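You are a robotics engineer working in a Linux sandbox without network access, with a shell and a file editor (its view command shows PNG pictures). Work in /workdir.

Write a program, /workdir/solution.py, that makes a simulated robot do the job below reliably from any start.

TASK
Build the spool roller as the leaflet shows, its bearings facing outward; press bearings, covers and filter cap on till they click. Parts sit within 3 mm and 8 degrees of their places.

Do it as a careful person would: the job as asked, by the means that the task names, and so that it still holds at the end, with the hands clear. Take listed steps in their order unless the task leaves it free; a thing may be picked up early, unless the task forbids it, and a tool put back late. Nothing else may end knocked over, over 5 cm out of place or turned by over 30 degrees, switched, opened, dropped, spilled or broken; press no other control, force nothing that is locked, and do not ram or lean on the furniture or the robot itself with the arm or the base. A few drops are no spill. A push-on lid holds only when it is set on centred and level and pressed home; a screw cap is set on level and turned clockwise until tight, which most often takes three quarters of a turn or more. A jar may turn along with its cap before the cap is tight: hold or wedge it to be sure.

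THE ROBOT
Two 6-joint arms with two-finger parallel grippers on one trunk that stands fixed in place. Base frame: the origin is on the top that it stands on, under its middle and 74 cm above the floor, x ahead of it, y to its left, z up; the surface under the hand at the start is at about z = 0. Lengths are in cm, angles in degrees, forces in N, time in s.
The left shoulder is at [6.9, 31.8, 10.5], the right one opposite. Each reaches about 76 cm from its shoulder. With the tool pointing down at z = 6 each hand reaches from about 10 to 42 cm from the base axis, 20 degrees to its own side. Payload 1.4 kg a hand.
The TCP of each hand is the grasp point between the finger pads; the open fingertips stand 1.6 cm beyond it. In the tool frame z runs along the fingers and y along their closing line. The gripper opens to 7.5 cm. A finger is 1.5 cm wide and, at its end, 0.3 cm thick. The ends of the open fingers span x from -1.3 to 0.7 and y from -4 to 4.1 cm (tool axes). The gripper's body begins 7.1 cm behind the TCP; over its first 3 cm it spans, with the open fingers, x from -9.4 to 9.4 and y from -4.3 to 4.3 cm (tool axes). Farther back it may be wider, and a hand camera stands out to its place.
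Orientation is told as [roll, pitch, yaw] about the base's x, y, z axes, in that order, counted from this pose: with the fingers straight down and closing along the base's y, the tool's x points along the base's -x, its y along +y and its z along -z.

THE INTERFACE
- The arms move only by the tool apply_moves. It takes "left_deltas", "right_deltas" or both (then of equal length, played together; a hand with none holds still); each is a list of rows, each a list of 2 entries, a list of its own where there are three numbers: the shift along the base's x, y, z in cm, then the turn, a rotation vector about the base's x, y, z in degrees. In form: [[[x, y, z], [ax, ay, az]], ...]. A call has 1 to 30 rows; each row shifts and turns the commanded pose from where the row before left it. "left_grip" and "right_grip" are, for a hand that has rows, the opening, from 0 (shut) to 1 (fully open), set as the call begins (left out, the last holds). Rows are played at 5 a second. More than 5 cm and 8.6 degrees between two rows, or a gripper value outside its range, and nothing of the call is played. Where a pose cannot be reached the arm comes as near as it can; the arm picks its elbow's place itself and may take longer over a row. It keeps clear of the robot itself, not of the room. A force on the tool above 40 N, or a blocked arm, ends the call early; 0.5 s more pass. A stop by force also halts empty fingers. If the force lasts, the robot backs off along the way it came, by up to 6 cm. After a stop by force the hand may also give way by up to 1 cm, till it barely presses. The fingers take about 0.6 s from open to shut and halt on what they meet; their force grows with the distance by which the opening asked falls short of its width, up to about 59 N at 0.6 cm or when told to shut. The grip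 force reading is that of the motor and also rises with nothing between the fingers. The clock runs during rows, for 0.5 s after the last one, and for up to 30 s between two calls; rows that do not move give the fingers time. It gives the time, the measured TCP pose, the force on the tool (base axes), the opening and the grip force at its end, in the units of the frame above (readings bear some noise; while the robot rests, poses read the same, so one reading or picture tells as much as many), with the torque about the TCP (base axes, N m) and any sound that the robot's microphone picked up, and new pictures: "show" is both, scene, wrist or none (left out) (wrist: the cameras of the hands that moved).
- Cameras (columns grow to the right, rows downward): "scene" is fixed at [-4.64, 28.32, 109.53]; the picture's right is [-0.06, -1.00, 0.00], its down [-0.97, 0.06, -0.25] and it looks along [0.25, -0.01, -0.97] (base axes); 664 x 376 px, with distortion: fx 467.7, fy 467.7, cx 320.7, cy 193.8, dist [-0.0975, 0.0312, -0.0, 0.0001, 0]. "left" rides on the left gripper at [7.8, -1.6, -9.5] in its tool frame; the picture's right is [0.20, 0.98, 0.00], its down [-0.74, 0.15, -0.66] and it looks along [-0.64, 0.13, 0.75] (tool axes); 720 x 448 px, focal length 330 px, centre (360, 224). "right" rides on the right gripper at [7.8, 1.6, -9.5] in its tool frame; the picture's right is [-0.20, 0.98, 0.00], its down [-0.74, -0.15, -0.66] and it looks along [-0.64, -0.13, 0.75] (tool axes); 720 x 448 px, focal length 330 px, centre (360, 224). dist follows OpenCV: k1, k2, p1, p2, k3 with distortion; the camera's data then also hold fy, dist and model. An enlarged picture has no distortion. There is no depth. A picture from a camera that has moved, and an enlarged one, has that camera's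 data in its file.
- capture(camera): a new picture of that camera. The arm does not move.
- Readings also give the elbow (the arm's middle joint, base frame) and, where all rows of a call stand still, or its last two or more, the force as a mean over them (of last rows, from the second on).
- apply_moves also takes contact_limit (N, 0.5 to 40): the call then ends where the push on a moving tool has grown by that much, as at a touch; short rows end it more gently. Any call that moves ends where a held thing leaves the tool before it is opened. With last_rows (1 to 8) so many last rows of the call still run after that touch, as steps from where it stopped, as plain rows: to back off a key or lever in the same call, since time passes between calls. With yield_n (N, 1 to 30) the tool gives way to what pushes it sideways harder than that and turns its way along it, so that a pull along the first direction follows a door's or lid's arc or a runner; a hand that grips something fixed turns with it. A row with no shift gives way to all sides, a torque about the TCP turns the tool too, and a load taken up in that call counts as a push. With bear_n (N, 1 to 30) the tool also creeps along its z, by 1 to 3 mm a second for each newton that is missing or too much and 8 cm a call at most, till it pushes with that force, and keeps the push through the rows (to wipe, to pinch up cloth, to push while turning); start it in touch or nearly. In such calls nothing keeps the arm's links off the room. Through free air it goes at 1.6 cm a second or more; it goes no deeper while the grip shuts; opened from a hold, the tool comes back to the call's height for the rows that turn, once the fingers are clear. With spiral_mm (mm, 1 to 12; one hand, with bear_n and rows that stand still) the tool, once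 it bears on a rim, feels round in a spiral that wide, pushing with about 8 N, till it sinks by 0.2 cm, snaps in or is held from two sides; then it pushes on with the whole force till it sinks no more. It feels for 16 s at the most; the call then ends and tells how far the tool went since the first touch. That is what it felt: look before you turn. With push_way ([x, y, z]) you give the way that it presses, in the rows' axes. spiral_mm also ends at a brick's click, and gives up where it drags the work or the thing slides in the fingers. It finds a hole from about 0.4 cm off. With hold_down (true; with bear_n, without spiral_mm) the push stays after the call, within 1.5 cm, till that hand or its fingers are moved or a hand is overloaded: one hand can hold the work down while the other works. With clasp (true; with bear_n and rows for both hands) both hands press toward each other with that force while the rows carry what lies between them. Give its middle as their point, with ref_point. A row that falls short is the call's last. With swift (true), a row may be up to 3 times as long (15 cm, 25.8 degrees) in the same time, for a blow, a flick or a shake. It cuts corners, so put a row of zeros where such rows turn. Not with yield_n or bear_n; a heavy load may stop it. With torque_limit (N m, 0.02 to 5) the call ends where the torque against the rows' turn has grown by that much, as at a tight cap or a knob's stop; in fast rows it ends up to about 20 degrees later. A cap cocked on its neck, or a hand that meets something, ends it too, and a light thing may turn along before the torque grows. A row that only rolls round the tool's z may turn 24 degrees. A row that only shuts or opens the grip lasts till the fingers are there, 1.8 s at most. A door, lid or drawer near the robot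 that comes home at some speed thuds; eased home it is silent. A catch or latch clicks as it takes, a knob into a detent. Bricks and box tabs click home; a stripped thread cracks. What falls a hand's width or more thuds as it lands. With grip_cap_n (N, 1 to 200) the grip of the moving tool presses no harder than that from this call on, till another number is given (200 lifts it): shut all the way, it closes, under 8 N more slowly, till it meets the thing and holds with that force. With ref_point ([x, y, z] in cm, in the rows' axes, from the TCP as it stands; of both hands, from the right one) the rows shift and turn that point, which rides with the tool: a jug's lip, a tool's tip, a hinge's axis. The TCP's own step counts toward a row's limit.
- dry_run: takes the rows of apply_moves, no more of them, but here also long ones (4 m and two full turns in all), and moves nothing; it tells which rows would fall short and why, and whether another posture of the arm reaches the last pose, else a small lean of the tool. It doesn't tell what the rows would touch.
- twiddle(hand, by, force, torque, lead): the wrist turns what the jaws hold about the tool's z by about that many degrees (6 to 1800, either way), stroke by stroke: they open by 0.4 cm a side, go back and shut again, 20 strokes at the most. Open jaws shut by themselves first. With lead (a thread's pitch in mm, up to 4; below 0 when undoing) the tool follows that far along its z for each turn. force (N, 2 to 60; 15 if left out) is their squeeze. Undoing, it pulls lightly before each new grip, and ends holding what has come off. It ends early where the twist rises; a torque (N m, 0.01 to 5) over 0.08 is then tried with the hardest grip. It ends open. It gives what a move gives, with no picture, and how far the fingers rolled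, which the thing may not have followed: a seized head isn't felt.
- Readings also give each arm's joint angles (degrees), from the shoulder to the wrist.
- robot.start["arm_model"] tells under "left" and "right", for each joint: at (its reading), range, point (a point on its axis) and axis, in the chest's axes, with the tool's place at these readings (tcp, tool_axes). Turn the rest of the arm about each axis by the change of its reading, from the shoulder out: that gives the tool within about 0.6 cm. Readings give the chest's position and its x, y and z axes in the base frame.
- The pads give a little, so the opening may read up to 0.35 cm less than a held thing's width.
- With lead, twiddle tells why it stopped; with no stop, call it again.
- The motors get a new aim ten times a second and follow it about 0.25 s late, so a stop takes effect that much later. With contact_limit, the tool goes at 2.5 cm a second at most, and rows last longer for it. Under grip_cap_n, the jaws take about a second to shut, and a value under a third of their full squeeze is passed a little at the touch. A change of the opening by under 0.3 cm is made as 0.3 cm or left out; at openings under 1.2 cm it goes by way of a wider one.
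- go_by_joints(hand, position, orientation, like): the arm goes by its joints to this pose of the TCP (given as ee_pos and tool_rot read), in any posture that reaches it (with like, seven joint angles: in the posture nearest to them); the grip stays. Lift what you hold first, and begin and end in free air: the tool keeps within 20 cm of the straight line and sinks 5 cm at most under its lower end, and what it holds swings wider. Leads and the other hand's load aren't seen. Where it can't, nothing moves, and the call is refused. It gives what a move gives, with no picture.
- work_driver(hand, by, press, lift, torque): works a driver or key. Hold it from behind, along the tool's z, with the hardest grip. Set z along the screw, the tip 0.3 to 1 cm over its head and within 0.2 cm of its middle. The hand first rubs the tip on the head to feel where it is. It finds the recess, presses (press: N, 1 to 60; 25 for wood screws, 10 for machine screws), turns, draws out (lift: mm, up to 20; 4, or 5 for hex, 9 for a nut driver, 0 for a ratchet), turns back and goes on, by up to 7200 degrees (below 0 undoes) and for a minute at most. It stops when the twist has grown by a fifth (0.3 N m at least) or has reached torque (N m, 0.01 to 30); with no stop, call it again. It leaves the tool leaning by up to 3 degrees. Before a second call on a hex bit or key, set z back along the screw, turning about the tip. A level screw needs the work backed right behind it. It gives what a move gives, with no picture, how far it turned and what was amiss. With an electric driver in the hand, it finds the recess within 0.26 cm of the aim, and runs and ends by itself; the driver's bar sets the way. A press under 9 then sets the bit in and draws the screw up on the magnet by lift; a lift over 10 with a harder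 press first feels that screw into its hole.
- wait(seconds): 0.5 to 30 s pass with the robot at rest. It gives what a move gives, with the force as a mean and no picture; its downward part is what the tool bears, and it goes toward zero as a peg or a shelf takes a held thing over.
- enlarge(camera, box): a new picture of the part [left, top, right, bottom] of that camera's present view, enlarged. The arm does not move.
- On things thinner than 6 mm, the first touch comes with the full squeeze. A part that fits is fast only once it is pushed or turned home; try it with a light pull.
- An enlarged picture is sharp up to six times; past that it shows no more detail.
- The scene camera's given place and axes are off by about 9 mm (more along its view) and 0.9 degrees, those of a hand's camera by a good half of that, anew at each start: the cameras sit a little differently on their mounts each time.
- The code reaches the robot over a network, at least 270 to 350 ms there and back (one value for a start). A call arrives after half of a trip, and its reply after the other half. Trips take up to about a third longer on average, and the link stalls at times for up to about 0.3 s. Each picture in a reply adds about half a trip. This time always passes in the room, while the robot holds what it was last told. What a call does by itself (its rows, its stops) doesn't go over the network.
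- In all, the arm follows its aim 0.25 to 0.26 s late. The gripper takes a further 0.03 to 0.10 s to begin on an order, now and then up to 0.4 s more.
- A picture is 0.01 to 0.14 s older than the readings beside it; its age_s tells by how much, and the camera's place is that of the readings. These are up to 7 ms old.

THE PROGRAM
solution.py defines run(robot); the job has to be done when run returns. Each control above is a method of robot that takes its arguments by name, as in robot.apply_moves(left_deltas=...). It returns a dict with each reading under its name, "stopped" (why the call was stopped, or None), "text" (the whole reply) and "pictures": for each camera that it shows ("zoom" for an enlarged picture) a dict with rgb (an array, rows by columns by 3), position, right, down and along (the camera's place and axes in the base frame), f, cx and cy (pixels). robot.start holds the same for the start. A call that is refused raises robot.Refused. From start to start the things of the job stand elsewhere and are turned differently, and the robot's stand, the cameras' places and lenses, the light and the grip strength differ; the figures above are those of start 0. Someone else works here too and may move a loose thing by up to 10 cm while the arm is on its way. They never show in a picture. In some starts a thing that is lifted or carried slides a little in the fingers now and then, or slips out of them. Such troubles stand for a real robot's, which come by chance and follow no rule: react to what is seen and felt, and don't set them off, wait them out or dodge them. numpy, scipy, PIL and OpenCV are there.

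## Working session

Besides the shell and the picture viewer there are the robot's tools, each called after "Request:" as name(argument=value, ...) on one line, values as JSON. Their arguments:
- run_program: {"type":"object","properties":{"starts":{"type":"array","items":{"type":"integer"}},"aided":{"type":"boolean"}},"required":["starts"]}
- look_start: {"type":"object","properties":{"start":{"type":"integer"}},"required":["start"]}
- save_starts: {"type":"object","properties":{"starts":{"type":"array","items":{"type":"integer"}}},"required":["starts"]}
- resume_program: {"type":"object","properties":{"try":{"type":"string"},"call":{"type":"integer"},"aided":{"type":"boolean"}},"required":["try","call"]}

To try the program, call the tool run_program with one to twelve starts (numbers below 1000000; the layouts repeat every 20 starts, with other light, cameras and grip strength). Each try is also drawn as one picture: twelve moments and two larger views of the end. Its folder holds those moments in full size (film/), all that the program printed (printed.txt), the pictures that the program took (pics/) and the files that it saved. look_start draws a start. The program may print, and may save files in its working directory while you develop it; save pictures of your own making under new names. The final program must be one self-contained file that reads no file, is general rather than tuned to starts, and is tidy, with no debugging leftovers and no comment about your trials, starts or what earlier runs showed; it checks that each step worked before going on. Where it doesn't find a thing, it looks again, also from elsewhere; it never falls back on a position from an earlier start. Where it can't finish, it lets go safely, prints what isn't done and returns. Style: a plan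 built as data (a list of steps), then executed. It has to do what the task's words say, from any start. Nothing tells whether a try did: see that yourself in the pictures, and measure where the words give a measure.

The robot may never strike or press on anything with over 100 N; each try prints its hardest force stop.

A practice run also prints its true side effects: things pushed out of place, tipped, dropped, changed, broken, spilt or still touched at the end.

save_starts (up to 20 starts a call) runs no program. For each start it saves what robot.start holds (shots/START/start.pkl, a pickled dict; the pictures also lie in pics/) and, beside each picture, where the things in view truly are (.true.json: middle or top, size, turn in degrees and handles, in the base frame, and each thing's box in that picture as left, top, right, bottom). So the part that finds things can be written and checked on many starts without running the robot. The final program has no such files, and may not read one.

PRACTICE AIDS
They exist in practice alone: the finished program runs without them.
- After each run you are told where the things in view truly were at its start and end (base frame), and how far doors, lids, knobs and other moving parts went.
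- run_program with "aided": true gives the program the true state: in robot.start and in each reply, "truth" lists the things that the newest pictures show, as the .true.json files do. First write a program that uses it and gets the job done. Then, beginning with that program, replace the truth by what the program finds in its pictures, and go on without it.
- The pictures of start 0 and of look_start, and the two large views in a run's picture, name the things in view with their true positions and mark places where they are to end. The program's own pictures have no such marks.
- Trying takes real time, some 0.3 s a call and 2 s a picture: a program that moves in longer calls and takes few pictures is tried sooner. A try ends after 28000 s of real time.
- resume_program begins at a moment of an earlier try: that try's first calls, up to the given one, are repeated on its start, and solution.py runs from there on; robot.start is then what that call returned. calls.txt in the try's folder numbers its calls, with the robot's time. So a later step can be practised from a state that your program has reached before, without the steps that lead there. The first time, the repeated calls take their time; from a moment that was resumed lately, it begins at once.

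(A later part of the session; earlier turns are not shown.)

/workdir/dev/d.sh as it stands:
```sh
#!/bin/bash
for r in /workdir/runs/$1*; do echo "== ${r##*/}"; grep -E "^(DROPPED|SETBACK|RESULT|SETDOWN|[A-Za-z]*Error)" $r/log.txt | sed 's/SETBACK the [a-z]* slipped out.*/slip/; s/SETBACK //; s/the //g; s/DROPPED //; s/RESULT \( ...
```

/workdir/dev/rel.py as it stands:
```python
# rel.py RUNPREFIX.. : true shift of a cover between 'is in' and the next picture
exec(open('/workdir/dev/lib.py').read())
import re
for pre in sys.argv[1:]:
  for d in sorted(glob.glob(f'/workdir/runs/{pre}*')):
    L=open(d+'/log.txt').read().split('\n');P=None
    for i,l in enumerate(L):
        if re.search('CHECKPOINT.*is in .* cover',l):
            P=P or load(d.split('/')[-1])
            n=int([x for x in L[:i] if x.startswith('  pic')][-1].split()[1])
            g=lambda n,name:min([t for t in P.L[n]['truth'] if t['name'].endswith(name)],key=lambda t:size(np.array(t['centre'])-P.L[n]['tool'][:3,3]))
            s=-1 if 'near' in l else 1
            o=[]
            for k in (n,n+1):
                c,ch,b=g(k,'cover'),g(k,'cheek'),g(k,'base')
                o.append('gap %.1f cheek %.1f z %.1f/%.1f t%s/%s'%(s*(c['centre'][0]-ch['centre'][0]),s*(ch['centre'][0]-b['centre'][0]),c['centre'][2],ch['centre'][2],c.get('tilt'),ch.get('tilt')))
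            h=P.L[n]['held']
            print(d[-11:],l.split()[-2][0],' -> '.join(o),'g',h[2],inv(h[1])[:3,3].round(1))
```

Request:
run_program(starts=[78,79,80,81,82,83,84,85,86,87], aided=true)

```text
start 78: the program ran to its end; ended at 1392 s after 783 calls; force stops 0; side effects: none; picture: runs/037_start78/film.png
truly, at the start (base frame, cm): roller cheek middle [24.3, 35.3, 2.5], turned -136.0 degrees; roller cheek middle [38.7, 30.6, 2.0], turned 79.0 degrees; filter cup middle [29.9, 55.3, 1.4], turned -173.0 degrees; skate bearing middle [24.6, 0.3, 2.0], turned -89.0 degrees; skate bearing middle [24.6, -5.4, 2.0], turned -89.0 degrees; bearing cover middle [36.7, -7.6, 2.3], turned 18.0 degrees; skate bearing middle [24.7, -11.1, 2.0], turned -89.0 degrees; skate bearing middle [24.8, -16.8, 2.0], turned -89.0 degrees; bearing cover middle [34.3, -18.6, 1.5], turned -156.0 degrees; filter cap middle [21.1, 49.5, 2.0], turned 123.0 degrees; blue shorts middle [43.9, -37.2, 3.2], its own corners (two of the hem, then the upper outer ends) [[39.9, -42.0, 0.1], [50.9, -40.1, 0.1], [52.6, -42.3, 2.6], [39.6, -46.3, 0.5]], the middle of its top edge [52.4, -38.0, 4.5], 19% lying open; roller leaflet middle [57.1, 24.1, 13.3], turned -81.0 degrees; cheek board middle [30.8, 41.5, 0.8], turned -90.0 degrees; roller base middle [28.8, 16.0, 2.3], turned -90.0 degrees; bearing board middle [31.2, -8.1, 1.0], turned -89.0 degrees; yellow t-shirt middle [42.9, 67.6, 3.5], its own corners (two of the hem, then the upper outer ends) [[36.9, 65.2, 0.1], [42.0, 69.9, 0.1], [53.5, 66.5, 0.1], [45.4, 63.7, 0.1]], the middle of its top edge [44.5, 65.5, 7.7], 17% lying open
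truly, at the end (base frame, cm): roller cheek middle [32.0, 18.9, 3.4], turned 91.0 degrees; roller cheek middle [25.6, 18.8, 3.4], turned -89.0 degrees; filter cup middle [28.9, 9.1, 5.0], turned 96.0 degrees; felt plug middle [28.9, 9.1, 6.2], turned -54.0 degrees; skate bearing middle [25.6, 14.3, 4.2], turned 96.0 degrees; skate bearing middle [25.5, 23.3, 4.2], turned -113.0 degrees; bearing cover middle [24.5, 18.7, 4.1], turned -89.0 degrees; skate bearing middle [32.1, 14.4, 4.2], turned -11.0 degrees; skate bearing middle [32.0, 23.4, 4.2], turned 85.0 degrees; bearing cover middle [33.1, 18.9, 4.1], turned -89.0 degrees; filter cap middle [28.9, 9.1, 6.9], turned -58.0 degrees; cheek board middle [30.8, 41.5, 0.8], turned -90.0 degrees; roller base middle [28.9, 16.0, 2.3], turned -89.0 degrees; bearing board middle [31.1, -8.2, 1.0], turned -89.0 degrees; blue shorts middle [43.9, -37.2, 3.2], its own corners (two of the hem, then the upper outer ends) [[39.9, -42.0, 0.1], [50.9, -40.1, 0.1], [52.6, -42.3, 2.6], [39.6, -46.3, 0.5]], the middle of its top edge [52.4, -38.0, 4.5], 19% lying open; roller leaflet middle [57.1, 24.1, 13.3], turned -81.0 degrees

start 79: the program ran to its end; ended at 1408 s after 762 calls; force stops 0; side effects: none; picture: runs/037_start79/film.png
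truly, at the start (base frame, cm): roller cheek middle [19.7, 51.3, 1.7], turned -170.0 degrees; roller cheek middle [42.0, 40.8, 1.7], turned 145.0 degrees; filter cup middle [32.4, 52.3, 2.2], turned -23.0 degrees; felt plug middle [22.9, 43.5, 2.1], turned -144.0 degrees; skate bearing middle [24.3, 9.0, 2.0], turned -90.0 degrees; skate bearing middle [24.3, 3.3, 2.0], turned -90.0 degrees; bearing cover middle [41.7, 1.3, 1.2], turned -85.0 degrees; skate bearing middle [24.3, -2.4, 2.0], turned -90.0 degrees; skate bearing middle [24.3, -8.1, 2.0], turned -90.0 degrees; bearing cover middle [28.6, -13.2, 1.1], turned 180.0 degrees; filter cap middle [33.1, 69.3, 1.2], turned 74.0 degrees; blue shorts middle [43.9, -27.2, 3.2], its own corners (two of the hem, then the upper outer ends) [[39.9, -32.0, 0.1], [50.9, -30.1, 0.1], [52.6, -32.3, 2.6], [39.6, -36.3, 0.5]], the middle of its top edge [52.4, -28.0, 4.5], 19% lying open; roller base middle [28.8, 26.0, 2.3], turned -90.0 degrees; roller leaflet middle [60.3, 22.8, 13.3], turned -91.0 degrees; cheek board middle [30.8, 51.5, 0.8], turned -90.0 degrees; bearing board middle [30.8, 0.5, 1.0], turned -90.0 degrees
truly, at the end (base frame, cm): roller cheek middle [32.0, 28.8, 3.4], turned 90.0 degrees; roller cheek middle [25.7, 28.8, 3.4], turned -90.0 degrees; filter cup middle [28.8, 19.1, 5.0], turned -173.0 degrees; felt plug middle [28.8, 19.1, 6.2], turned 73.0 degrees; skate bearing middle [32.1, 33.3, 4.2], turned 90.0 degrees; skate bearing middle [25.6, 24.3, 4.2], turned 95.0 degrees; bearing cover middle [33.1, 28.8, 4.1], turned 90.0 degrees; skate bearing middle [25.6, 33.3, 4.2], turned -95.0 degrees; skate bearing middle [32.1, 24.3, 4.2], turned -95.0 degrees; bearing cover middle [24.6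, 28.8, 4.1], turned 90.0 degrees; filter cap middle [28.8, 19.1, 6.9], turned -52.0 degrees; roller base middle [28.8, 26.0, 2.3], turned -90.0 degrees; cheek board middle [30.8, 51.5, 0.8], turned -90.0 degrees; blue shorts middle [43.8, -27.2, 3.2], its own corners (two of the hem, then the upper outer ends) [[39.9, -32.0, 0.1], [50.9, -30.1, 0.1], [52.6, -32.3, 2.6], [39.6, -36.4, 0.5]], the middle of its top edge [52.4, -28.0, 4.5], 20% lying open; bearing board middle [30.8, 0.5, 1.0], turned -90.0 degrees; roller leaflet middle [60.3, 22.8, 13.3], turned -91.0 degrees

start 80: the program ran to its end; ended at 1385 s after 773 calls; force stops 0; side effects: none; picture: runs/037_start80/film.png
truly, at the start (base frame, cm): roller cheek middle [20.0, 43.8, 1.8], turned -3.0 degrees; roller cheek middle [35.5, 47.5, 2.6], turned -90.0 degrees; filter cup middle [39.6, 61.3, 2.2], turned 123.0 degrees; felt plug middle [42.1, 49.9, 1.3], turned 112.0 degrees; skate bearing middle [24.3, 9.0, 2.0], turned -90.0 degrees; skate bearing middle [24.3, 3.3, 2.0], turned -90.0 degrees; bearing cover middle [36.6, 6.8, 2.2], turned 95.0 degrees; skate bearing middle [24.3, -2.4, 2.0], turned -90.0 degrees; skate bearing middle [24.3, -8.1, 2.0], turned -90.0 degrees; bearing cover middle [36.4, -10.5, 1.5], turned -22.0 degrees; filter cap middle [33.2, 59.8, 2.0], turned -145.0 degrees; blue shorts middle [43.9, -27.2, 3.2], its own corners (two of the hem, then the upper outer ends) [[39.9, -32.0, 0.1], [50.9, -30.1, 0.1], [52.6, -32.3, 2.6], [39.6, -36.3, 0.5]], the middle of its top edge [52.4, -28.0, 4.5], 19% lying open; cheek board middle [30.8, 51.5, 0.8], turned -90.0 degrees; yellow t-shirt middle [42.9, 77.6, 3.5], its own corners (two of the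 hem, then the upper outer ends) [[36.9, 75.2, 0.1], [42.0, 79.9, 0.1], [53.5, 76.5, 0.1], [45.4, 73.7, 0.1]], the middle of its top edge [44.5, 75.5, 7.7], 17% lying open; bearing board middle [30.8, 0.5, 1.0], turned -90.0 degrees; roller base middle [28.8, 26.0, 2.3], turned -90.0 degrees
truly, at the end (base frame, cm): roller cheek middle [25.6, 28.8, 3.4], turned -90.0 degrees; roller cheek middle [32.0, 28.8, 3.4], turned 90.0 degrees; filter cup middle [28.8, 19.1, 5.0], turned 156.0 degrees; felt plug middle [28.8, 19.1, 6.2], turned -42.0 degrees; skate bearing middle [32.1, 24.3, 4.2], turned -88.0 degrees; skate bearing middle [25.6, 24.3, 4.2], turned -154.0 degrees; bearing cover middle [24.5, 28.8, 4.1], turned -90.0 degrees; skate bearing middle [25.5, 33.3, 4.2], turned -137.0 degrees; skate bearing middle [32.0, 33.3, 4.2], turned 90.0 degrees; bearing cover middle [33.1, 28.8, 4.1], turned 90.0 degrees; filter cap middle [28.8, 19.1, 6.9], turned 34.0 degrees; roller base middle [28.8, 26.0, 2.3], turned -90.0 degrees; cheek board middle [30.8, 51.5, 0.8], turned -90.0 degrees; blue shorts middle [43.9, -27.2, 3.2], its own corners (two of the hem, then the upper outer ends) [[39.9, -32.0, 0.1], [50.9, -30.1, 0.1], [52.6, -32.3, 2.6], [39.6, -36.3, 0.5]], the middle of its top edge [52.4, -28.0, 4.5], 19% lying open; bearing board middle [30.8, 0.5, 1.0], turned -90.0 degrees; roller leaflet middle [57.0, 30.9, 13.3], turned -88.0 degrees

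start 81: the program ran to its end; ended at 1702 s after 1025 calls; force stops 0; side effects: none; picture: runs/037_start81/film.png
truly, at the start (base frame, cm): roller cheek middle [25.0, 34.1, 2.4], turned -154.0 degrees; roller cheek middle [41.5, 35.0, 1.9], turned 18.0 degrees; filter cup middle [32.4, 57.3, 1.4], turned 2.0 degrees; felt plug middle [43.8, 50.9, 1.0], turned 89.0 degrees; skate bearing middle [25.0, -0.9, 2.0], turned -93.0 degrees; skate bearing middle [24.7, -6.6, 2.0], turned -93.0 degrees; bearing cover middle [39.2, -11.3, 1.9], turned -17.0 degrees; skate bearing middle [24.4, -12.3, 2.0], turned -93.0 degrees; skate bearing middle [24.0, -18.0, 2.0], turned -93.0 degrees; bearing cover middle [37.3, -19.9, 1.5], turned 174.0 degrees; filter cap middle [23.0, 43.2, 2.0], turned -39.0 degrees; blue shorts middle [43.9, -37.2, 3.2], its own corners (two of the hem, then the upper outer ends) [[39.9, -42.0, 0.1], [50.9, -40.1, 0.1], [52.6, -42.3, 2.5], [39.6, -46.3, 0.5]], the middle of its top edge [52.4, -38.0, 4.5], 19% lying open; bearing board middle [31.0, -9.8, 1.0], turned -93.0 degrees; yellow t-shirt middle [42.9, 67.6, 3.5], its own corners (two of the hem, then the upper outer ends) [[36.9, 65.2, 0.1], [42.0, 69.9, 0.1], [53.5, 66.5, 0.1], [45.4, 63.7, 0.1]], the middle of its top edge [44.5, 65.5, 7.7], 17% lying open; cheek board middle [30.9, 41.6, 0.8], turned -91.0 degrees
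truly, at the end (base frame, cm): roller cheek middle [27.6, 19.8, 3.4], turned -95.0 degrees; roller cheek middle [33.9, 19.2, 3.4], turned 85.0 degrees; filter cup middle [29.8, 9.8, 5.0], turned -47.0 degrees; felt plug middle [29.8, 9.8, 6.2], turned -79.0 degrees; skate bearing middle [27.9, 24.3, 4.2], turned -95.0 degrees; skate bearing middle [27.1, 15.3, 4.2], turned 90.0 degrees; bearing cover middle [26.5, 19.9, 4.1], turned -95.0 degrees; skate bearing middle [33.6, 14.7, 4.2], turned 35.0 degrees; skate bearing middle [34.4, 23.6, 4.2], turned 90.0 degrees; bearing cover middle [35.0, 19.1, 4.1], turned 85.0 degrees; filter cap middle [29.8, 9.8, 6.9], turned -68.0 degrees; cheek board middle [30.9, 41.6, 0.8], turned -91.0 degrees; bearing board middle [31.1, -9.8, 1.0], turned -94.0 degrees; roller base middle [30.5, 16.7, 2.3], turned -95.0 degrees; blue shorts middle [43.9, -37.2, 3.2], its own corners (two of the hem, then the upper outer ends) [[39.9, -42.0, 0.1], [50.9, -40.1, 0.1], [52.6, -42.3, 2.5], [39.6, -46.3, 0.5]], the middle of its top edge [52.4, -38.0, 4.5], 19% lying open; yellow t-shirt middle [42.8, 67.5, 3.3], its own corners (two of the hem, then the upper outer ends) [[36.9, 65.2, 0.1], [42.0, 69.9, 0.1], [53.5, 66.5, 0.2], [45.4, 63.7, 0.1]], the middle of its top edge [43.9, 64.6, 6.9], 18% lying open

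start 82: the program ran to its end; ended at 1621 s after 953 calls; force stops 0; side effects: none; picture: runs/037_start82/film.png
truly, at the start (base frame, cm): roller cheek middle [25.4, 43.3, 2.6], turned -93.0 degrees; roller cheek middle [40.8, 41.5, 1.7], turned -95.0 degrees; filter cup middle [39.1, 58.9, 2.2], turned 140.0 degrees; felt plug middle [18.0, 47.3, 1.0], turned 89.0 degrees; skate bearing middle [24.5, 3.2, 2.0], turned -91.0 degrees; skate bearing middle [24.4, -2.5, 2.0], turned -91.0 degrees; bearing cover middle [35.0, 2.0, 2.0], turned -36.0 degrees; skate bearing middle [24.4, -8.2, 2.0], turned -91.0 degrees; skate bearing middle [24.3, -13.9, 2.0], turned -91.0 degrees; bearing cover middle [36.0, -14.9, 1.5], turned 157.0 degrees; filter cap middle [19.7, 55.7, 1.7], turned 126.0 degrees; blue shorts middle [43.9, -32.2, 3.2], its own corners (two of the hem, then the upper outer ends) [[39.9, -37.0, 0.1], [50.9, -35.1, 0.1], [52.6, -37.3, 2.6], [39.6, -41.3, 0.5]], the middle of its top edge [52.4, -33.0, 4.5], 19% lying open; roller base middle [28.8, 21.0, 2.3], turned -90.0 degrees; roller leaflet middle [56.9, 18.0, 13.3], turned -96.0 degrees; cheek board middle [30.3, 47.0, 0.8], turned -93.0 degrees; bearing board middle [30.9, -5.4, 1.0], turned -91.0 degrees
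truly, at the end (base frame, cm): roller cheek middle [26.0, 24.0, 3.4], turned -91.0 degrees; roller cheek middle [32.3, 23.8, 3.4], turned 89.0 degrees; filter cup middle [28.9, 14.2, 5.0], turned 166.0 degrees; felt plug middle [28.9, 14.2, 6.2], turned -133.0 degrees; skate bearing middle [25.8, 19.5, 4.2], turned 94.0 degrees; skate bearing middle [26.0, 28.5, 4.2], turned -155.0 degrees; bearing cover middle [24.9, 24.0, 4.1], turned 89.0 degrees; skate bearing middle [32.3, 19.3, 4.2], turned -86.0 degrees; skate bearing middle [32.5, 28.3, 4.2], turned -45.0 degrees; bearing cover middle [33.4, 23.8, 4.1], turned 89.0 degrees; filter cap middle [28.9, 14.2, 6.9], turned -73.0 degrees; cheek board middle [30.3, 47.0, 0.8], turned -93.0 degrees; roller base middle [29.1, 21.1, 2.3], turned -91.0 degrees; blue shorts middle [43.9, -32.2, 3.2], its own corners (two of the hem, then the upper outer ends) [[39.9, -37.0, 0.1], [50.9, -35.1, 0.1], [52.6, -37.3, 2.6], [39.6, -41.3, 0.5]], the middle of its top edge [52.4, -33.0, 4.5], 19% lying open; bearing board middle [30.8, -5.5, 1.0], turned -90.0 degrees; roller leaflet middle [56.9, 18.0, 13.3], turned -96.0 degrees

start 83: the program ran to its end; ended at 1278 s after 748 calls; force stops 0; side effects: none; picture: runs/037_start83/film.png
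truly, at the start (base frame, cm): roller cheek middle [22.4, 52.6, 1.8], turned 0.0 degrees; roller cheek middle [38.6, 46.0, 2.5], turned -49.0 degrees; filter cup middle [36.8, 60.0, 2.2], turned -90.0 degrees; felt plug middle [21.6, 46.2, 2.1], turned 171.0 degrees; skate bearing middle [24.3, 7.6, 2.0], turned -91.0 degrees; skate bearing middle [24.2, 1.9, 2.0], turned -91.0 degrees; bearing cover middle [30.2, -9.4, 1.5], turned -115.0 degrees; skate bearing middle [24.1, -3.8, 2.0], turned -91.0 degrees; skate bearing middle [24.0, -9.5, 2.0], turned -91.0 degrees; bearing cover middle [41.9, 4.6, 1.7], turned 171.0 degrees; filter cap middle [27.3, 63.5, 2.0], turned -16.0 degrees; blue shorts middle [43.9, -27.2, 3.2], its own corners (two of the hem, then the upper outer ends) [[39.9, -32.0, 0.1], [50.9, -30.1, 0.1], [52.6, -32.3, 2.6], [39.6, -36.3, 0.5]], the middle of its top edge [52.4, -28.0, 4.5], 19% lying open; cheek board middle [30.8, 51.5, 0.8], turned -90.0 degrees; yellow t-shirt middle [42.9, 77.6, 3.5], its own corners (two of the hem, then the upper outer ends) [[36.9, 75.2, 0.1], [42.0, 79.9, 0.1], [53.5, 76.5, 0.1], [45.4, 73.7, 0.1]], the middle of its top edge [44.5, 75.5, 7.7], 17% lying open; bearing board middle [30.6, -1.0, 1.0], turned -91.0 degrees; roller base middle [28.8, 26.0, 2.3], turned -90.0 degrees
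truly, at the end (base frame, cm): roller cheek middle [31.8, 28.9, 3.4], turned 91.0 degrees; roller cheek middle [25.5, 28.8, 3.4], turned -89.0 degrees; filter cup middle [28.7, 19.1, 5.0], turned -62.0 degrees; felt plug middle [28.7, 19.1, 6.2], turned 18.0 degrees; skate bearing middle [32.0, 24.4, 4.2], turned 89.0 degrees; skate bearing middle [25.5, 24.3, 4.2], turned 143.0 degrees; bearing cover middle [24.4, 28.8, 4.1], turned 91.0 degrees; skate bearing middle [25.4, 33.3, 4.2], turned 97.0 degrees; skate bearing middle [31.9, 33.4, 4.2], turned 91.0 degrees; bearing cover middle [32.9, 28.9, 4.1], turned 91.0 degrees; filter cap middle [28.7, 19.1, 6.9], turned -19.0 degrees; roller base middle [28.7, 26.0, 2.3], turned -89.0 degrees; cheek board middle [30.8, 51.5, 0.8], turned -90.0 degrees; blue shorts middle [43.9, -27.2, 3.2], its own corners (two of the hem, then the upper outer ends) [[39.9, -32.0, 0.1], [50.9, -30.1, 0.1], [52.6, -32.3, 2.6], [39.6, -36.3, 0.5]], the middle of its top edge [52.4, -28.0, 4.5], 19% lying open; bearing board middle [30.7, -1.0, 1.0], turned -91.0 degrees; roller leaflet middle [60.3, 27.5, 13.3], turned -90.0 degrees

start 84: the program ran to its end; ended at 1589 s after 882 calls; force stops 0; side effects: none; picture: runs/037_start84/film.png
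truly, at the start (base frame, cm): roller cheek middle [25.9, 37.6, 2.6], turned -90.0 degrees; roller cheek middle [35.4, 37.6, 2.6], turned -90.0 degrees; filter cup middle [43.7, 33.5, 1.4], turned 89.0 degrees; felt plug middle [37.3, 48.1, 2.1], turned 150.0 degrees; skate bearing middle [23.9, -0.3, 2.0], turned -90.0 degrees; skate bearing middle [23.9, -6.0, 2.0], turned -90.0 degrees; bearing cover middle [33.0, -18.8, 1.5], turned -163.0 degrees; skate bearing middle [23.9, -11.7, 2.0], turned -90.0 degrees; skate bearing middle [23.9, -17.4, 2.0], turned -90.0 degrees; bearing cover middle [42.1, 2.7, 1.1], turned -67.0 degrees; filter cap middle [41.4, 53.3, 1.7], turned 26.0 degrees; blue shorts middle [43.9, -37.2, 3.2], its own corners (two of the hem, then the upper outer ends) [[39.9, -42.0, 0.1], [50.9, -40.1, 0.1], [52.6, -42.3, 2.6], [39.6, -46.3, 0.5]], the middle of its top edge [52.4, -38.0, 4.5], 19% lying open; cheek board middle [30.6, 41.6, 0.8], turned -90.0 degrees; roller leaflet middle [57.7, 22.8, 13.3], turned -89.0 degrees; roller base middle [28.8, 16.0, 2.3], turned -90.0 degrees; bearing board middle [30.4, -8.8, 1.0], turned -90.0 degrees
truly, at the end (base frame, cm): roller cheek middle [25.7, 18.8, 3.4], turned -90.0 degrees; roller cheek middle [32.0, 18.8, 3.4], turned 90.0 degrees; filter cup middle [28.8, 9.1, 5.0], turned 23.0 degrees; felt plug middle [28.9, 9.0, 6.2], turned 147.0 degrees; skate bearing middle [25.6, 14.3, 4.2], turned 95.0 degrees; skate bearing middle [25.6, 23.3, 4.2], turned -95.0 degrees; bearing cover middle [33.1, 18.8, 4.1], turned -90.0 degrees; skate bearing middle [32.1, 14.3, 4.2], turned -85.0 degrees; skate bearing middle [32.1, 23.3, 4.2], turned 91.0 degrees; bearing cover middle [24.6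, 18.8, 4.1], turned 90.0 degrees; filter cap middle [28.8, 9.1, 6.9], turned -58.0 degrees; cheek board middle [30.6, 41.6, 0.8], turned -90.0 degrees; bearing board middle [30.3, -8.8, 1.0], turned -90.0 degrees; roller base middle [28.9, 16.0, 2.3], turned -90.0 degrees; blue shorts middle [43.9, -37.2, 3.2], its own corners (two of the hem, then the upper outer ends) [[39.9, -42.0, 0.1], [50.9, -40.1, 0.1], [52.6, -42.3, 2.6], [39.6, -46.3, 0.5]], the middle of its top edge [52.4, -38.0, 4.5], 19% lying open; roller leaflet middle [57.7, 22.8, 13.3], turned -89.0 degrees

start 85: the program ran to its end; ended at 1788 s after 984 calls; force stops 0; side effects: none; picture: runs/037_start85/film.png
truly, at the start (base frame, cm): roller cheek middle [20.6, 44.0, 1.9], turned 152.0 degrees; roller cheek middle [36.3, 42.2, 2.6], turned -91.0 degrees; filter cup middle [37.7, 54.3, 2.2], turned -32.0 degrees; felt plug middle [28.8, 34.3, 2.1], turned 63.0 degrees; skate bearing middle [24.3, 4.0, 2.0], turned -90.0 degrees; skate bearing middle [24.3, -1.7, 2.0], turned -90.0 degrees; bearing cover middle [34.4, 1.5, 2.2], turned 147.0 degrees; skate bearing middle [24.3, -7.4, 2.0], turned -90.0 degrees; skate bearing middle [24.3, -13.1, 2.0], turned -90.0 degrees; bearing cover middle [39.2, -12.5, 1.5], turned 131.0 degrees; filter cap middle [32.3, 59.1, 2.0], turned -1.0 degrees; blue shorts middle [43.9, -32.2, 3.2], its own corners (two of the hem, then the upper outer ends) [[39.9, -37.0, 0.1], [50.9, -35.1, 0.1], [52.6, -37.3, 2.6], [39.6, -41.3, 0.5]], the middle of its top edge [52.4, -33.0, 4.5], 19% lying open; roller leaflet middle [56.6, 25.9, 13.3], turned -86.0 degrees; roller base middle [28.8, 21.0, 2.3], turned -90.0 degrees; cheek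 board middle [30.5, 46.6, 0.8], turned -86.0 degrees; bearing board middle [30.8, -4.5, 1.0], turned -90.0 degrees
truly, at the end (base frame, cm): roller cheek middle [32.2, 23.8, 3.4], turned 89.0 degrees; roller cheek middle [25.8, 23.9, 3.4], turned -91.0 degrees; filter cup middle [28.8, 14.2, 5.0], turned -3.0 degrees; felt plug middle [28.8, 14.2, 6.2], turned -55.0 degrees; skate bearing middle [25.7, 19.4, 4.2], turned -91.0 degrees; skate bearing middle [25.8, 28.4, 4.2], turned 179.0 degrees; bearing cover middle [24.7, 23.9, 4.1], turned -91.0 degrees; skate bearing middle [32.2, 19.3, 4.2], turned -28.0 degrees; skate bearing middle [32.3, 28.3, 4.2], turned -89.0 degrees; bearing cover middle [33.3, 23.8, 4.1], turned 89.0 degrees; filter cap middle [28.8, 14.2, 6.9], turned -174.0 degrees; cheek board middle [30.5, 46.6, 0.8], turned -86.0 degrees; roller base middle [29.0, 21.1, 2.3], turned -91.0 degrees; blue shorts middle [43.9, -32.2, 3.2], its own corners (two of the hem, then the upper outer ends) [[39.9, -37.0, 0.1], [50.9, -35.1, 0.1], [52.6, -37.3, 2.6], [39.6, -41.3, 0.5]], the middle of its top edge [52.4, -33.0, 4.5], 19% lying open; bearing board middle [30.8, -4.5, 1.0], turned -90.0 degrees; roller leaflet middle [56.6, 25.9, 13.3], turned -86.0 degrees

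start 86: the program ran to its end; ended at 1417 s after 794 calls; force stops 0; side effects: none; picture: runs/037_start86/film.png
truly, at the start (base frame, cm): roller cheek middle [22.5, 32.7, 1.8], turned -1.0 degrees; roller cheek middle [35.8, 39.4, 2.6], turned 60.0 degrees; filter cup middle [40.5, 49.3, 2.2], turned 6.0 degrees; felt plug middle [24.0, 41.9, 2.1], turned 1.0 degrees; skate bearing middle [24.3, -1.0, 2.0], turned -90.0 degrees; skate bearing middle [24.3, -6.7, 2.0], turned -90.0 degrees; bearing cover middle [36.5, -12.3, 1.9], turned 144.0 degrees; skate bearing middle [24.3, -12.4, 2.0], turned -90.0 degrees; skate bearing middle [24.3, -18.1, 2.0], turned -90.0 degrees; bearing cover middle [32.9, -20.8, 1.5], turned -178.0 degrees; filter cap middle [29.1, 55.3, 1.7], turned -142.0 degrees; blue shorts middle [43.9, -37.2, 3.2], its own corners (two of the hem, then the upper outer ends) [[39.9, -42.0, 0.1], [50.9, -40.1, 0.1], [52.6, -42.3, 2.6], [39.6, -46.3, 0.5]], the middle of its top edge [52.4, -38.0, 4.5], 19% lying open; cheek board middle [30.8, 41.7, 0.8], turned -91.0 degrees; roller leaflet middle [55.7, 18.9, 13.3], turned -81.0 degrees; roller base middle [28.8, 16.0, 2.3], turned -90.0 degrees; bearing board middle [30.8, -9.5, 1.0], turned -90.0 degrees
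truly, at the end (base frame, cm): roller cheek middle [25.7, 18.7, 3.4], turned -90.0 degrees; roller cheek middle [32.0, 18.8, 3.4], turned 90.0 degrees; filter cup middle [28.9, 9.0, 5.0], turned 4.0 degrees; felt plug middle [29.0, 9.1, 6.2], turned -27.0 degrees; skate bearing middle [25.7, 14.2, 4.2], turned -98.0 degrees; skate bearing middle [25.6, 23.2, 4.2], turned -134.0 degrees; bearing cover middle [24.6, 18.7, 4.1], turned -90.0 degrees; skate bearing middle [32.2, 14.3, 4.2], turned 85.0 degrees; skate bearing middle [32.1, 23.3, 4.2], turned 92.0 degrees; bearing cover middle [33.1, 18.8, 4.1], turned 90.0 degrees; filter cap middle [28.9, 9.0, 6.9], turned -80.0 degrees; cheek board middle [30.8, 41.7, 0.8], turned -91.0 degrees; bearing board middle [30.7, -9.5, 1.0], turned -90.0 degrees; roller base middle [28.9, 16.0, 2.3], turned -90.0 degrees; blue shorts middle [43.9, -37.2, 3.2], its own corners (two of the hem, then the upper outer ends) [[39.9, -42.0, 0.1], [50.9, -40.1, 0.1], [52.6, -42.3, 2.6], [39.6, -46.3, 0.5]], the middle of its top edge [52.4, -38.0, 4.5], 19% lying open; roller leaflet middle [55.7, 18.9, 13.3], turned -81.0 degrees

start 87: the program ran to its end; ended at 1483 s after 881 calls; force stops 0; side effects: none; picture: runs/037_start87/film.png
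truly, at the start (base frame, cm): roller cheek middle [26.5, 38.0, 2.6], turned -89.0 degrees; roller cheek middle [38.6, 40.4, 2.6], turned -152.0 degrees; filter cup middle [35.8, 57.4, 1.4], turned -179.0 degrees; felt plug middle [18.7, 44.3, 1.0], turned 88.0 degrees; skate bearing middle [24.3, -1.0, 2.0], turned -90.0 degrees; skate bearing middle [24.3, -6.7, 2.0], turned -90.0 degrees; bearing cover middle [37.3, -0.5, 1.5], turned 135.0 degrees; skate bearing middle [24.3, -12.4, 2.0], turned -90.0 degrees; skate bearing middle [24.3, -18.1, 2.0], turned -90.0 degrees; bearing cover middle [41.5, -15.5, 1.3], turned 111.0 degrees; filter cap middle [30.0, 52.9, 2.0], turned 101.0 degrees; blue shorts middle [43.9, -37.2, 3.2], its own corners (two of the hem, then the upper outer ends) [[39.9, -42.0, 0.1], [50.9, -40.1, 0.1], [52.6, -42.3, 2.6], [39.6, -46.3, 0.5]], the middle of its top edge [52.4, -38.0, 4.5], 19% lying open; yellow t-shirt middle [42.9, 67.6, 3.5], its own corners (two of the hem, then the upper outer ends) [[36.9, 65.2, 0.1], [42.0, 69.9, 0.1], [53.5, 66.5, 0.1], [45.4, 63.7, 0.1]], the middle of its top edge [44.5, 65.5, 7.7], 17% lying open; bearing board middle [30.8, -9.5, 1.0], turned -90.0 degrees; cheek board middle [31.1, 42.1, 0.8], turned -89.0 degrees
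truly, at the end (base frame, cm): roller cheek middle [25.5, 18.8, 3.4], turned -90.0 degrees; roller cheek middle [31.9, 18.8, 3.4], turned 90.0 degrees; filter cup middle [28.7, 9.0, 5.0], turned 112.0 degrees; felt plug middle [28.7, 9.0, 6.2], turned 68.0 degrees; skate bearing middle [25.5, 23.3, 4.2], turned 90.0 degrees; skate bearing middle [25.5, 14.3, 4.2], turned 90.0 degrees; bearing cover middle [24.4, 18.8, 4.1], turned -90.0 degrees; skate bearing middle [32.0, 14.3, 4.2], turned -86.0 degrees; skate bearing middle [32.0, 23.3, 4.2], turned -95.0 degrees; bearing cover middle [33.0, 18.8, 4.1], turned 90.0 degrees; filter cap middle [28.7, 9.0, 6.9], turned 73.0 degrees; cheek board middle [31.1, 42.1, 0.8], turned -89.0 degrees; bearing board middle [30.8, -9.5, 1.0], turned -90.0 degrees; roller base middle [28.7, 16.0, 2.3], turned -90.0 degrees; blue shorts middle [43.9, -37.2, 3.2], its own corners (two of the hem, then the upper outer ends) [[39.9, -42.0, 0.1], [50.9, -40.1, 0.1], [52.6, -42.3, 2.6], [39.6, -46.3, 0.5]], the middle of its top edge [52.4, -38.0, 4.5], 19% lying open; roller leaflet middle [59.4, 24.5, 13.3], turned -92.0 degrees
```

```bash
cd /workdir; dev/d.sh 037 | cut -c1-300 | grep -v "^OK [a-z ]*$"; python3 dev/rel.py 037 | sed 's/.*start//; s/ cheek [0-9.]*//g; s/ g [0-9].*//; s/ t[0-9/]*//g; s/gap //g' | tr '\n' ';'; for r in runs/037_*; do awk -v r=${r: -2} '/in hand/{n=0;name=$6 $7 $8} /l 15 \(\)/{n++} /is in/{if(n>1)printf "%s:%s=%d ", r,substr(name,1,9), n}' $r/log.txt; done
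```

```text
== 037_start78
RESULT The spool roller is built.|
== 037_start79
SETDOWN right|OK filter cap
RESULT The spool roller is built.|
== 037_start80
left camera does not show cover in other hand|OK far cover
RESULT The spool roller is built.|
== 037_start81
left hand does not get to cheek|OK near cheek
2x cup does not show in left hand|SETDOWN left|OK filter cup
right hand does not get to plug|OK felt plug
RESULT The spool roller is built.|
== 037_start82
second far bearing has fallen off|OK second far bearing
RESULT The spool roller is built.|
== 037_start83
RESULT The spool roller is built.|
== 037_start84
left hand does not get to cover|OK near cover
SETDOWN left|OK filter cup
2x base is not where it was|OK filter cap
RESULT The spool roller is built.|
== 037_start85
far cover has fallen off|cover could not be gripped as it lay|left hand does not get to cover|cover is not where it was|OK far cover
RESULT The spool roller is built.|
== 037_start86
RESULT The spool roller is built.|
== 037_start87
slip|OK far cover
RESULT The spool roller is built.|
78 n 1.2 z 4.2/3.5 -> 1.3 z 4.1/3.4;78 f 1.1 z 4.3/3.5 -> 1.3 z 4.1/3.4;79 n 1.2 z 4.4/3.6 -> 1.3 z 4.1/3.4;79 f 1.2 z 4.3/3.5 -> 1.3 z 4.1/3.4;80 n 1.1 z 4.2/3.5 -> 1.3 z 4.0/3.4;80 f 1.2 z 4.2/3.5 -> 1.3 z 4.1/3.4;81 n 1.2 z 4.5/3.7 -> 1.3 z 4.1/3.4;81 f 1.2 z 4.2/3.5 -> 1.5 z 4.0/3.4;82 n 1.2 z 4.2/3.5 -> 1.3 z 4.1/3.4;82 f 1.1 z 4.3/3.5 -> 1.4 z 4.0/3.4;83 n 1.2 z 4.2/3.5 -> 1.3 z 4.1/3.4;83 f 1.2 z 4.3/3.5 -> 1.3 z 4.1/3.4;84 n 1.2 z 4.1/3.4 -> 1.3 z 4.0/3.4;84 f 1.1 z 4.3/3.5 -> 1.5 z 4.0/3.4;85 n 1.2 z 4.6/3.8 -> 1.2 z 4.1/3.4;85 f 1.2 z 4.4/3.6 -> -7.4 z 4.1/3.4;85 f 1.2 z 4.4/3.6 -> 1.4 z 4.0/3.4;86 n 1.2 z 4.3/3.5 -> 1.4 z 4.0/3.4;86 f 1.2 z 4.3/3.5 -> 1.4 z 4.0/3.4;87 n 1.1 z 4.2/3.5 -> 1.3 z 4.1/3.4;87 f 1.1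 z 4.2/3.5 -> 1.4 z 4.0/3.4;78:secondfar=2 79:nearcover=2 81:secondnea=2 82:firstnear=2 82:secondfar=3 82:filtercap=3 83:farcover=2 84:firstnear=2 85:nearcover=2 85:secondfar=2 85:farcover=3 85:filtercap=6 87:firstnear=2 
```

```bash
cd /workdir && cp -r src keep/src037 2>/dev/null; ls keep; wc -l src/*.py; grep -n "def " src/80_mount.py
```

```text
src028
src037
    78 src/10_geom.py
    86 src/20_mesh.py
    83 src/25_parts.py
    35 src/28_plan.py
   390 src/30_vision.py
   173 src/40_arm.py
   135 src/45_grasps.py
   172 src/50_hand.py
   221 src/60_bench.py
   401 src/70_fetch.py
   234 src/80_mount.py
    42 src/90_run.py
  2050 total
9:    def __init__(self, bench, step):
15:    def seat(self):
21:    def outward(self):
24:    def tool_for(self, distance):
29:    def distance(self):
32:    def sight(self, slack=(0.3, 2)):
46:    def come_near(self):
65:    def line_up(self, offset):
74:    def push_in(self, offset):
89:    def is_in(self):
96:    def feel_in(self):
117:    def release(self):
137:    def over(self, height, outward=0.0):
142:    def hover(self, height, outward, yaws, opening):
153:    def pinch(self, attempt):
171:    def push_down(self, force):
183:    def level_cheek(self):
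186:    def lose(self):
192:    def press_home(self):
210:    def confirm(self):
219:    def carry_out(self):
```

```bash
cd /workdir && cat src/80_mount.py
```

```text
# ---------------------------------------------------------------- putting a part in its place

STIFFNESS = 7.5     # N for each cm that the command lies beyond what the hand presses on


class Fitter:
    """Does one step of the plan, with the left hand."""

    def __init__(self, bench, step):
        self.bench, self.step, self.hand, self.fit = bench, step, bench.hands["left"], FITS[step.kind]
        self.upright = None            # the hand's pose at the seat
        self.clicks = bench.clicks     # how many were heard before the part went in

    @property
    def seat(self):
        """The part's place, upright even if its cheek leans."""
        home = self.bench.home_of(self.step)
        return self.bench.base @ frame(home[:3, 3], home[:3, 1], self.step.seat[:3, 2])

    @property
    def outward(self):
        return self.seat[:3, 1 if self.step.kind == "cheek" else 2]

    def tool_for(self, distance):
        """The pose of the hand that has the load this far out from its seat."""
        seat = nearest_alike(self.step.kind, self.seat, self.upright @ self.hand.held)
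        return pose(distance * self.outward) @ seat @ inv(self.hand.held)

    def distance(self):
        return ((self.hand.tool @ self.hand.held)[:3, 3] - self.seat[:3, 3]) @ self.outward

    def sight(self, slack=(0.3, 2)):
        """Finds anew where the base is, and all that is on it."""
        bench, before, picture = self.bench, self.seat, self.hand.look_past_load()
        found = bench.find_base(picture, slack)
        if not found and bench.fitted:     # the part last put on may hang askew, or be gone
            name, thing = bench.fitted.popitem()
            found = bench.find_base(picture, slack)
            bench.fitted[name] = thing
        if not found:
            bench.base_lost = slack[0] > 1
            raise Setback("the base is not where it was")
        if size((self.seat - before)[:3, 3]) > 5 * slack[0]:
            raise Setback("the base has moved")

    def come_near(self):
        hand, distance = self.hand, self.fit.touch + 1.1
        hand.other.park()
        for _ in range(3):
            cost, self.upright = mounting(self.bench, self.step, GRASPS[self.step.kind][hand.grasp])
            if cost == np.inf:
                raise Setback(f"the {self.step.name}'s place is out of reach with this hold")
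            hand.travel(pose(3.5 * Z) @ self.tool_for(distance))
            self.sight((1.2, 4))
            if size((hand.tool - self.tool_for(distance))[:2, 3]) < 3:
                break
        sight_held(hand)
        if not sits_well(hand):
            raise Setback(f"the {self.step.kind} has slid in the fingers")
        hand.way_back = [pose(3.5 * Z) @ self.tool_for(distance), self.tool_for(distance)]
        hand.glide(pose(2 * Z) @ self.tool_for(distance))
        hand.glide(self.tool_for(distance), 0.7)
        self.sight()

    def line_up(self, offset):
        """Brings the load to just short of where it first touches."""
        hand, distance = self.hand, self.fit.touch + 0.35
        for _ in range(4):
            hand.settle(pose(offset) @ self.tool_for(distance), 0.08)
            self.sight()
            if size(np.cross((hand.tool - self.tool_for(distance))[:3, 3] - offset, self.outward)) < 0.12:
                break

    def push_in(self, offset):
        """Pushes the load lightly toward its seat. The soft joints let it stray on the way; if it then meets a rim,
        the push is repeated with that allowed for. Gives the pose that the last push began at."""
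        hand, outward, start = self.hand, self.outward, self.hand.aim
        stroke = pose((self.fit.aim - self.distance()) * outward)
        hand.glide(stroke @ start, 0.2)
        for _ in range(2):
            stray = np.cross(outward, np.cross((hand.tool - self.tool_for(0))[:3, 3] - offset, outward))
            if self.distance() < self.fit.touch - 0.25 or size(stray) < 0.1:
                break
            start = pose(-stray) @ start
            hand.glide(pose(0.2 * outward) @ start, 0.4)
            hand.glide(stroke @ start, 0.2)
        return start

    def is_in(self):
        if self.distance() > self.fit.near + 0.25:
            return False
        self.sight()
        aside = np.cross((self.hand.tool - self.tool_for(0))[:3, 3], self.outward)
        return self.distance() < self.fit.near and size(aside) < 0.8

    def feel_in(self):
        """Pushes the load in, circling a little if it sticks. What the camera tells least well is how far away
        things are, so further tries are spread along its view."""
        hand, outward = self.hand, self.outward
        view = self.seat[:3, 3] - (hand.tool @ hand.lens.eye)[:3, 3]
        across = unit(view - (view @ outward) * outward)
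        for offset in (0, 0.25, -0.25, 0.5, -0.5):
            self.line_up(offset * across)
            start, centre = self.push_in(offset * across), hand.aim
            for radius in (0, 0.25, 0.4):
                if radius:
                    hand.play([nudged(centre, np.r_[radius * turn(a * outward) @ across,
                                                    5 * radius * np.sin(np.radians(2 * a)) * outward])
                               for a in range(0, 390, 30)] + [centre] * 2)
                if self.is_in():
                    return
            hand.glide(start, 0.4)
            self.sight()
        hand.trusts_hold = False
        raise Setback(f"the {self.step.name} does not go in")

    def release(self):
        """Lets go gently: a cheek that drops or swings back shakes off what hangs on its pins.
        By a cover the hand stays well inward, where its fingers hold cover and cheek together as they leave."""
        hand, step, outward, base = self.hand, self.step, self.outward, self.bench.base
        where = pose(max(self.distance(), 0) * outward) @ self.seat if step.cheek else self.seat
        ease = ((hand.tool - hand.aim)[:3, 3] @ outward) * outward - 0.25 * Z * bool(step.cheek)
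        up = -hand.aim[:3, 2]
        if step.kind == "cover":
            ease -= 0.25 * outward + np.clip((hand.tool @ hand.held - base @ step.seat)[2, 3], 0, 0.2) * Z
            up = base[:3, 2] - 0.04 * outward
        hand.glide(pose(ease) @ hand.aim)
        self.bench.fitted[step.name] = Thing(step.kind, inv(base) @ where)
        hand.load, hand.way_back = None, [pose(BACK_OFF * up) @ hand.aim]
        hand.grip(hand.width + (0.5 if step.cheek else 1.2))
        if step.kind == "bearing":
            out = (hand.tool @ hand.held - base @ step.seat)[:3, 3] @ outward
            hand.glide(pose(np.clip(0.7 - out, 0, 0.45) * outward) @ hand.aim, 0.15)
        hand.glide(pose(2.4 * up) @ hand.aim, 0.15)
        hand.back_out()

    def over(self, height, outward=0.0):
        """The pose of the hand with its finger ends this far over the part's seat and this far outward of it."""
        up = self.bench.base[:3, 2]
        return frame(self.seat[:3, 3] + height * up + outward * self.outward, self.upright[:3, 1], -up) @ pose(-TIP)

    def hover(self, height, outward, yaws, opening):
        """Goes to over the part, in the handiest of these yaws, and looks."""
        hand = self.hand
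        hand.other.park()
        for slack in ((1.2, 4), (0.3, 2)):
            tools = [self.bench.base @ pointing_down(self.step.seat[:3, 3] + height * Z, yaw) for yaw in yaws]
            self.upright = min(tools, key=lambda tool: reach_cost("left", tool) - tool[:3, 0] @ self.outward)
            hand.travel(self.over(height + slack[1], outward), opening)
            self.sight(slack)
        hand.way_back = [self.over(height + 4, outward)]

    def pinch(self, attempt):
        """Squeezes part and cheek together: a cover by its rib, a bearing with a finger's end resting on the pin.
        Tells whether the part was between the fingers, and on its pins."""
        hand, is_bearing = self.hand, self.step.kind == "bearing"
        height, outward, width = ((0.55, 0.35, 0.75, 0.5)[attempt], -0.05, 1.33) if is_bearing else (-0.3, -0.15, 2.6)
        self.hover(0.7, outward, (-90, 90), width + 2.1)
        hand.settle(self.over(height, outward), 0.12)
        try:
            if is_bearing:
                hand.glide(pose(-0.2 * self.outward) @ hand.aim, opening=width + 0.32, grip_cap_n=200)
                hand.glide(backed(hand.aim, -0.6 - 0.2 * (attempt % 3)), 0.2)
            hand.grip(0)
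            squeezed = hand.width
        finally:
            hand.grip(width + 1.5)
        hand.back_out()
        return squeezed > width - 0.4 if is_bearing else abs(squeezed - width) < 0.22

    def push_down(self, force):
        """Presses with the shut fingers on the part's top."""
        hand, height = self.hand, (SHAPES[self.step.kind].corners @ self.step.seat[2, :3]).max()
        self.hover(height, 0, (0,), 0.3)
        hand.settle(self.over(height + 0.9), 0.1)
        self.sight()
        hand.settle(self.over(height + 0.6), 0.1)
        hand.play([hand.aim] * 20, bear_n=force)
        hand.aim = backed(hand.tool, -force / STIFFNESS)
        hand.back_out()
        hand.aim = hand.tool

    def level_cheek(self):
        Fitter(self.bench, self.step.cheek).push_down(4)

    def lose(self):
        self.bench.fitted.pop(self.step.name, None)
        place = (self.seat[:3, 3] + 2 * self.outward) * [1, 1, 0] + Z
        self.bench.loose.append(Thing(self.step.kind, pose(place, self.seat[:3, :3])))
        raise Setback(f"the {self.step.name} has fallen off")

    def press_home(self):
        """Presses till the click is heard."""
        misses = 0
        for attempt in range(4):
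            if self.bench.clicks > self.clicks:
                break
            if self.step.cheek and attempt == 1:
                self.level_cheek()
            if self.step.cheek:
                misses += not self.pinch(attempt)
            else:
                self.push_down(30)
            if misses == 2:
                self.lose()
        if self.bench.clicks == self.clicks:
            raise Setback(f"the {self.step.name} does not click")
        self.bench.fitted[self.step.name].where = self.bench.home_of(self.step)

    def confirm(self):
        """Looks whether the part stands in its place."""
        bench, thing = self.bench, self.bench.fitted[self.step.name]
        self.sight()
        others = [(shape, bench.base @ at) for shape, at in bench.assembly() if at is not thing.where]
        picture = self.hand.look(apply(self.seat, SHAPES[thing.kind].corners)).behind(others)
        if fit(picture, [(SHAPES[thing.kind], pose())], bench.base @ thing.where, (0.1, 2)).match < 0.4:
            self.lose()

    def carry_out(self):
        self.bench.seek_base()
        if self.step.name not in self.bench.fitted:
            fetch(self.bench, self.step)
            self.come_near()
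            self.clicks = self.bench.clicks
            self.feel_in()
            self.release()
        if self.fit.clicks:
            self.press_home()
        else:
            self.confirm()
        if self.step.kind == "cover":
            self.level_cheek()
```

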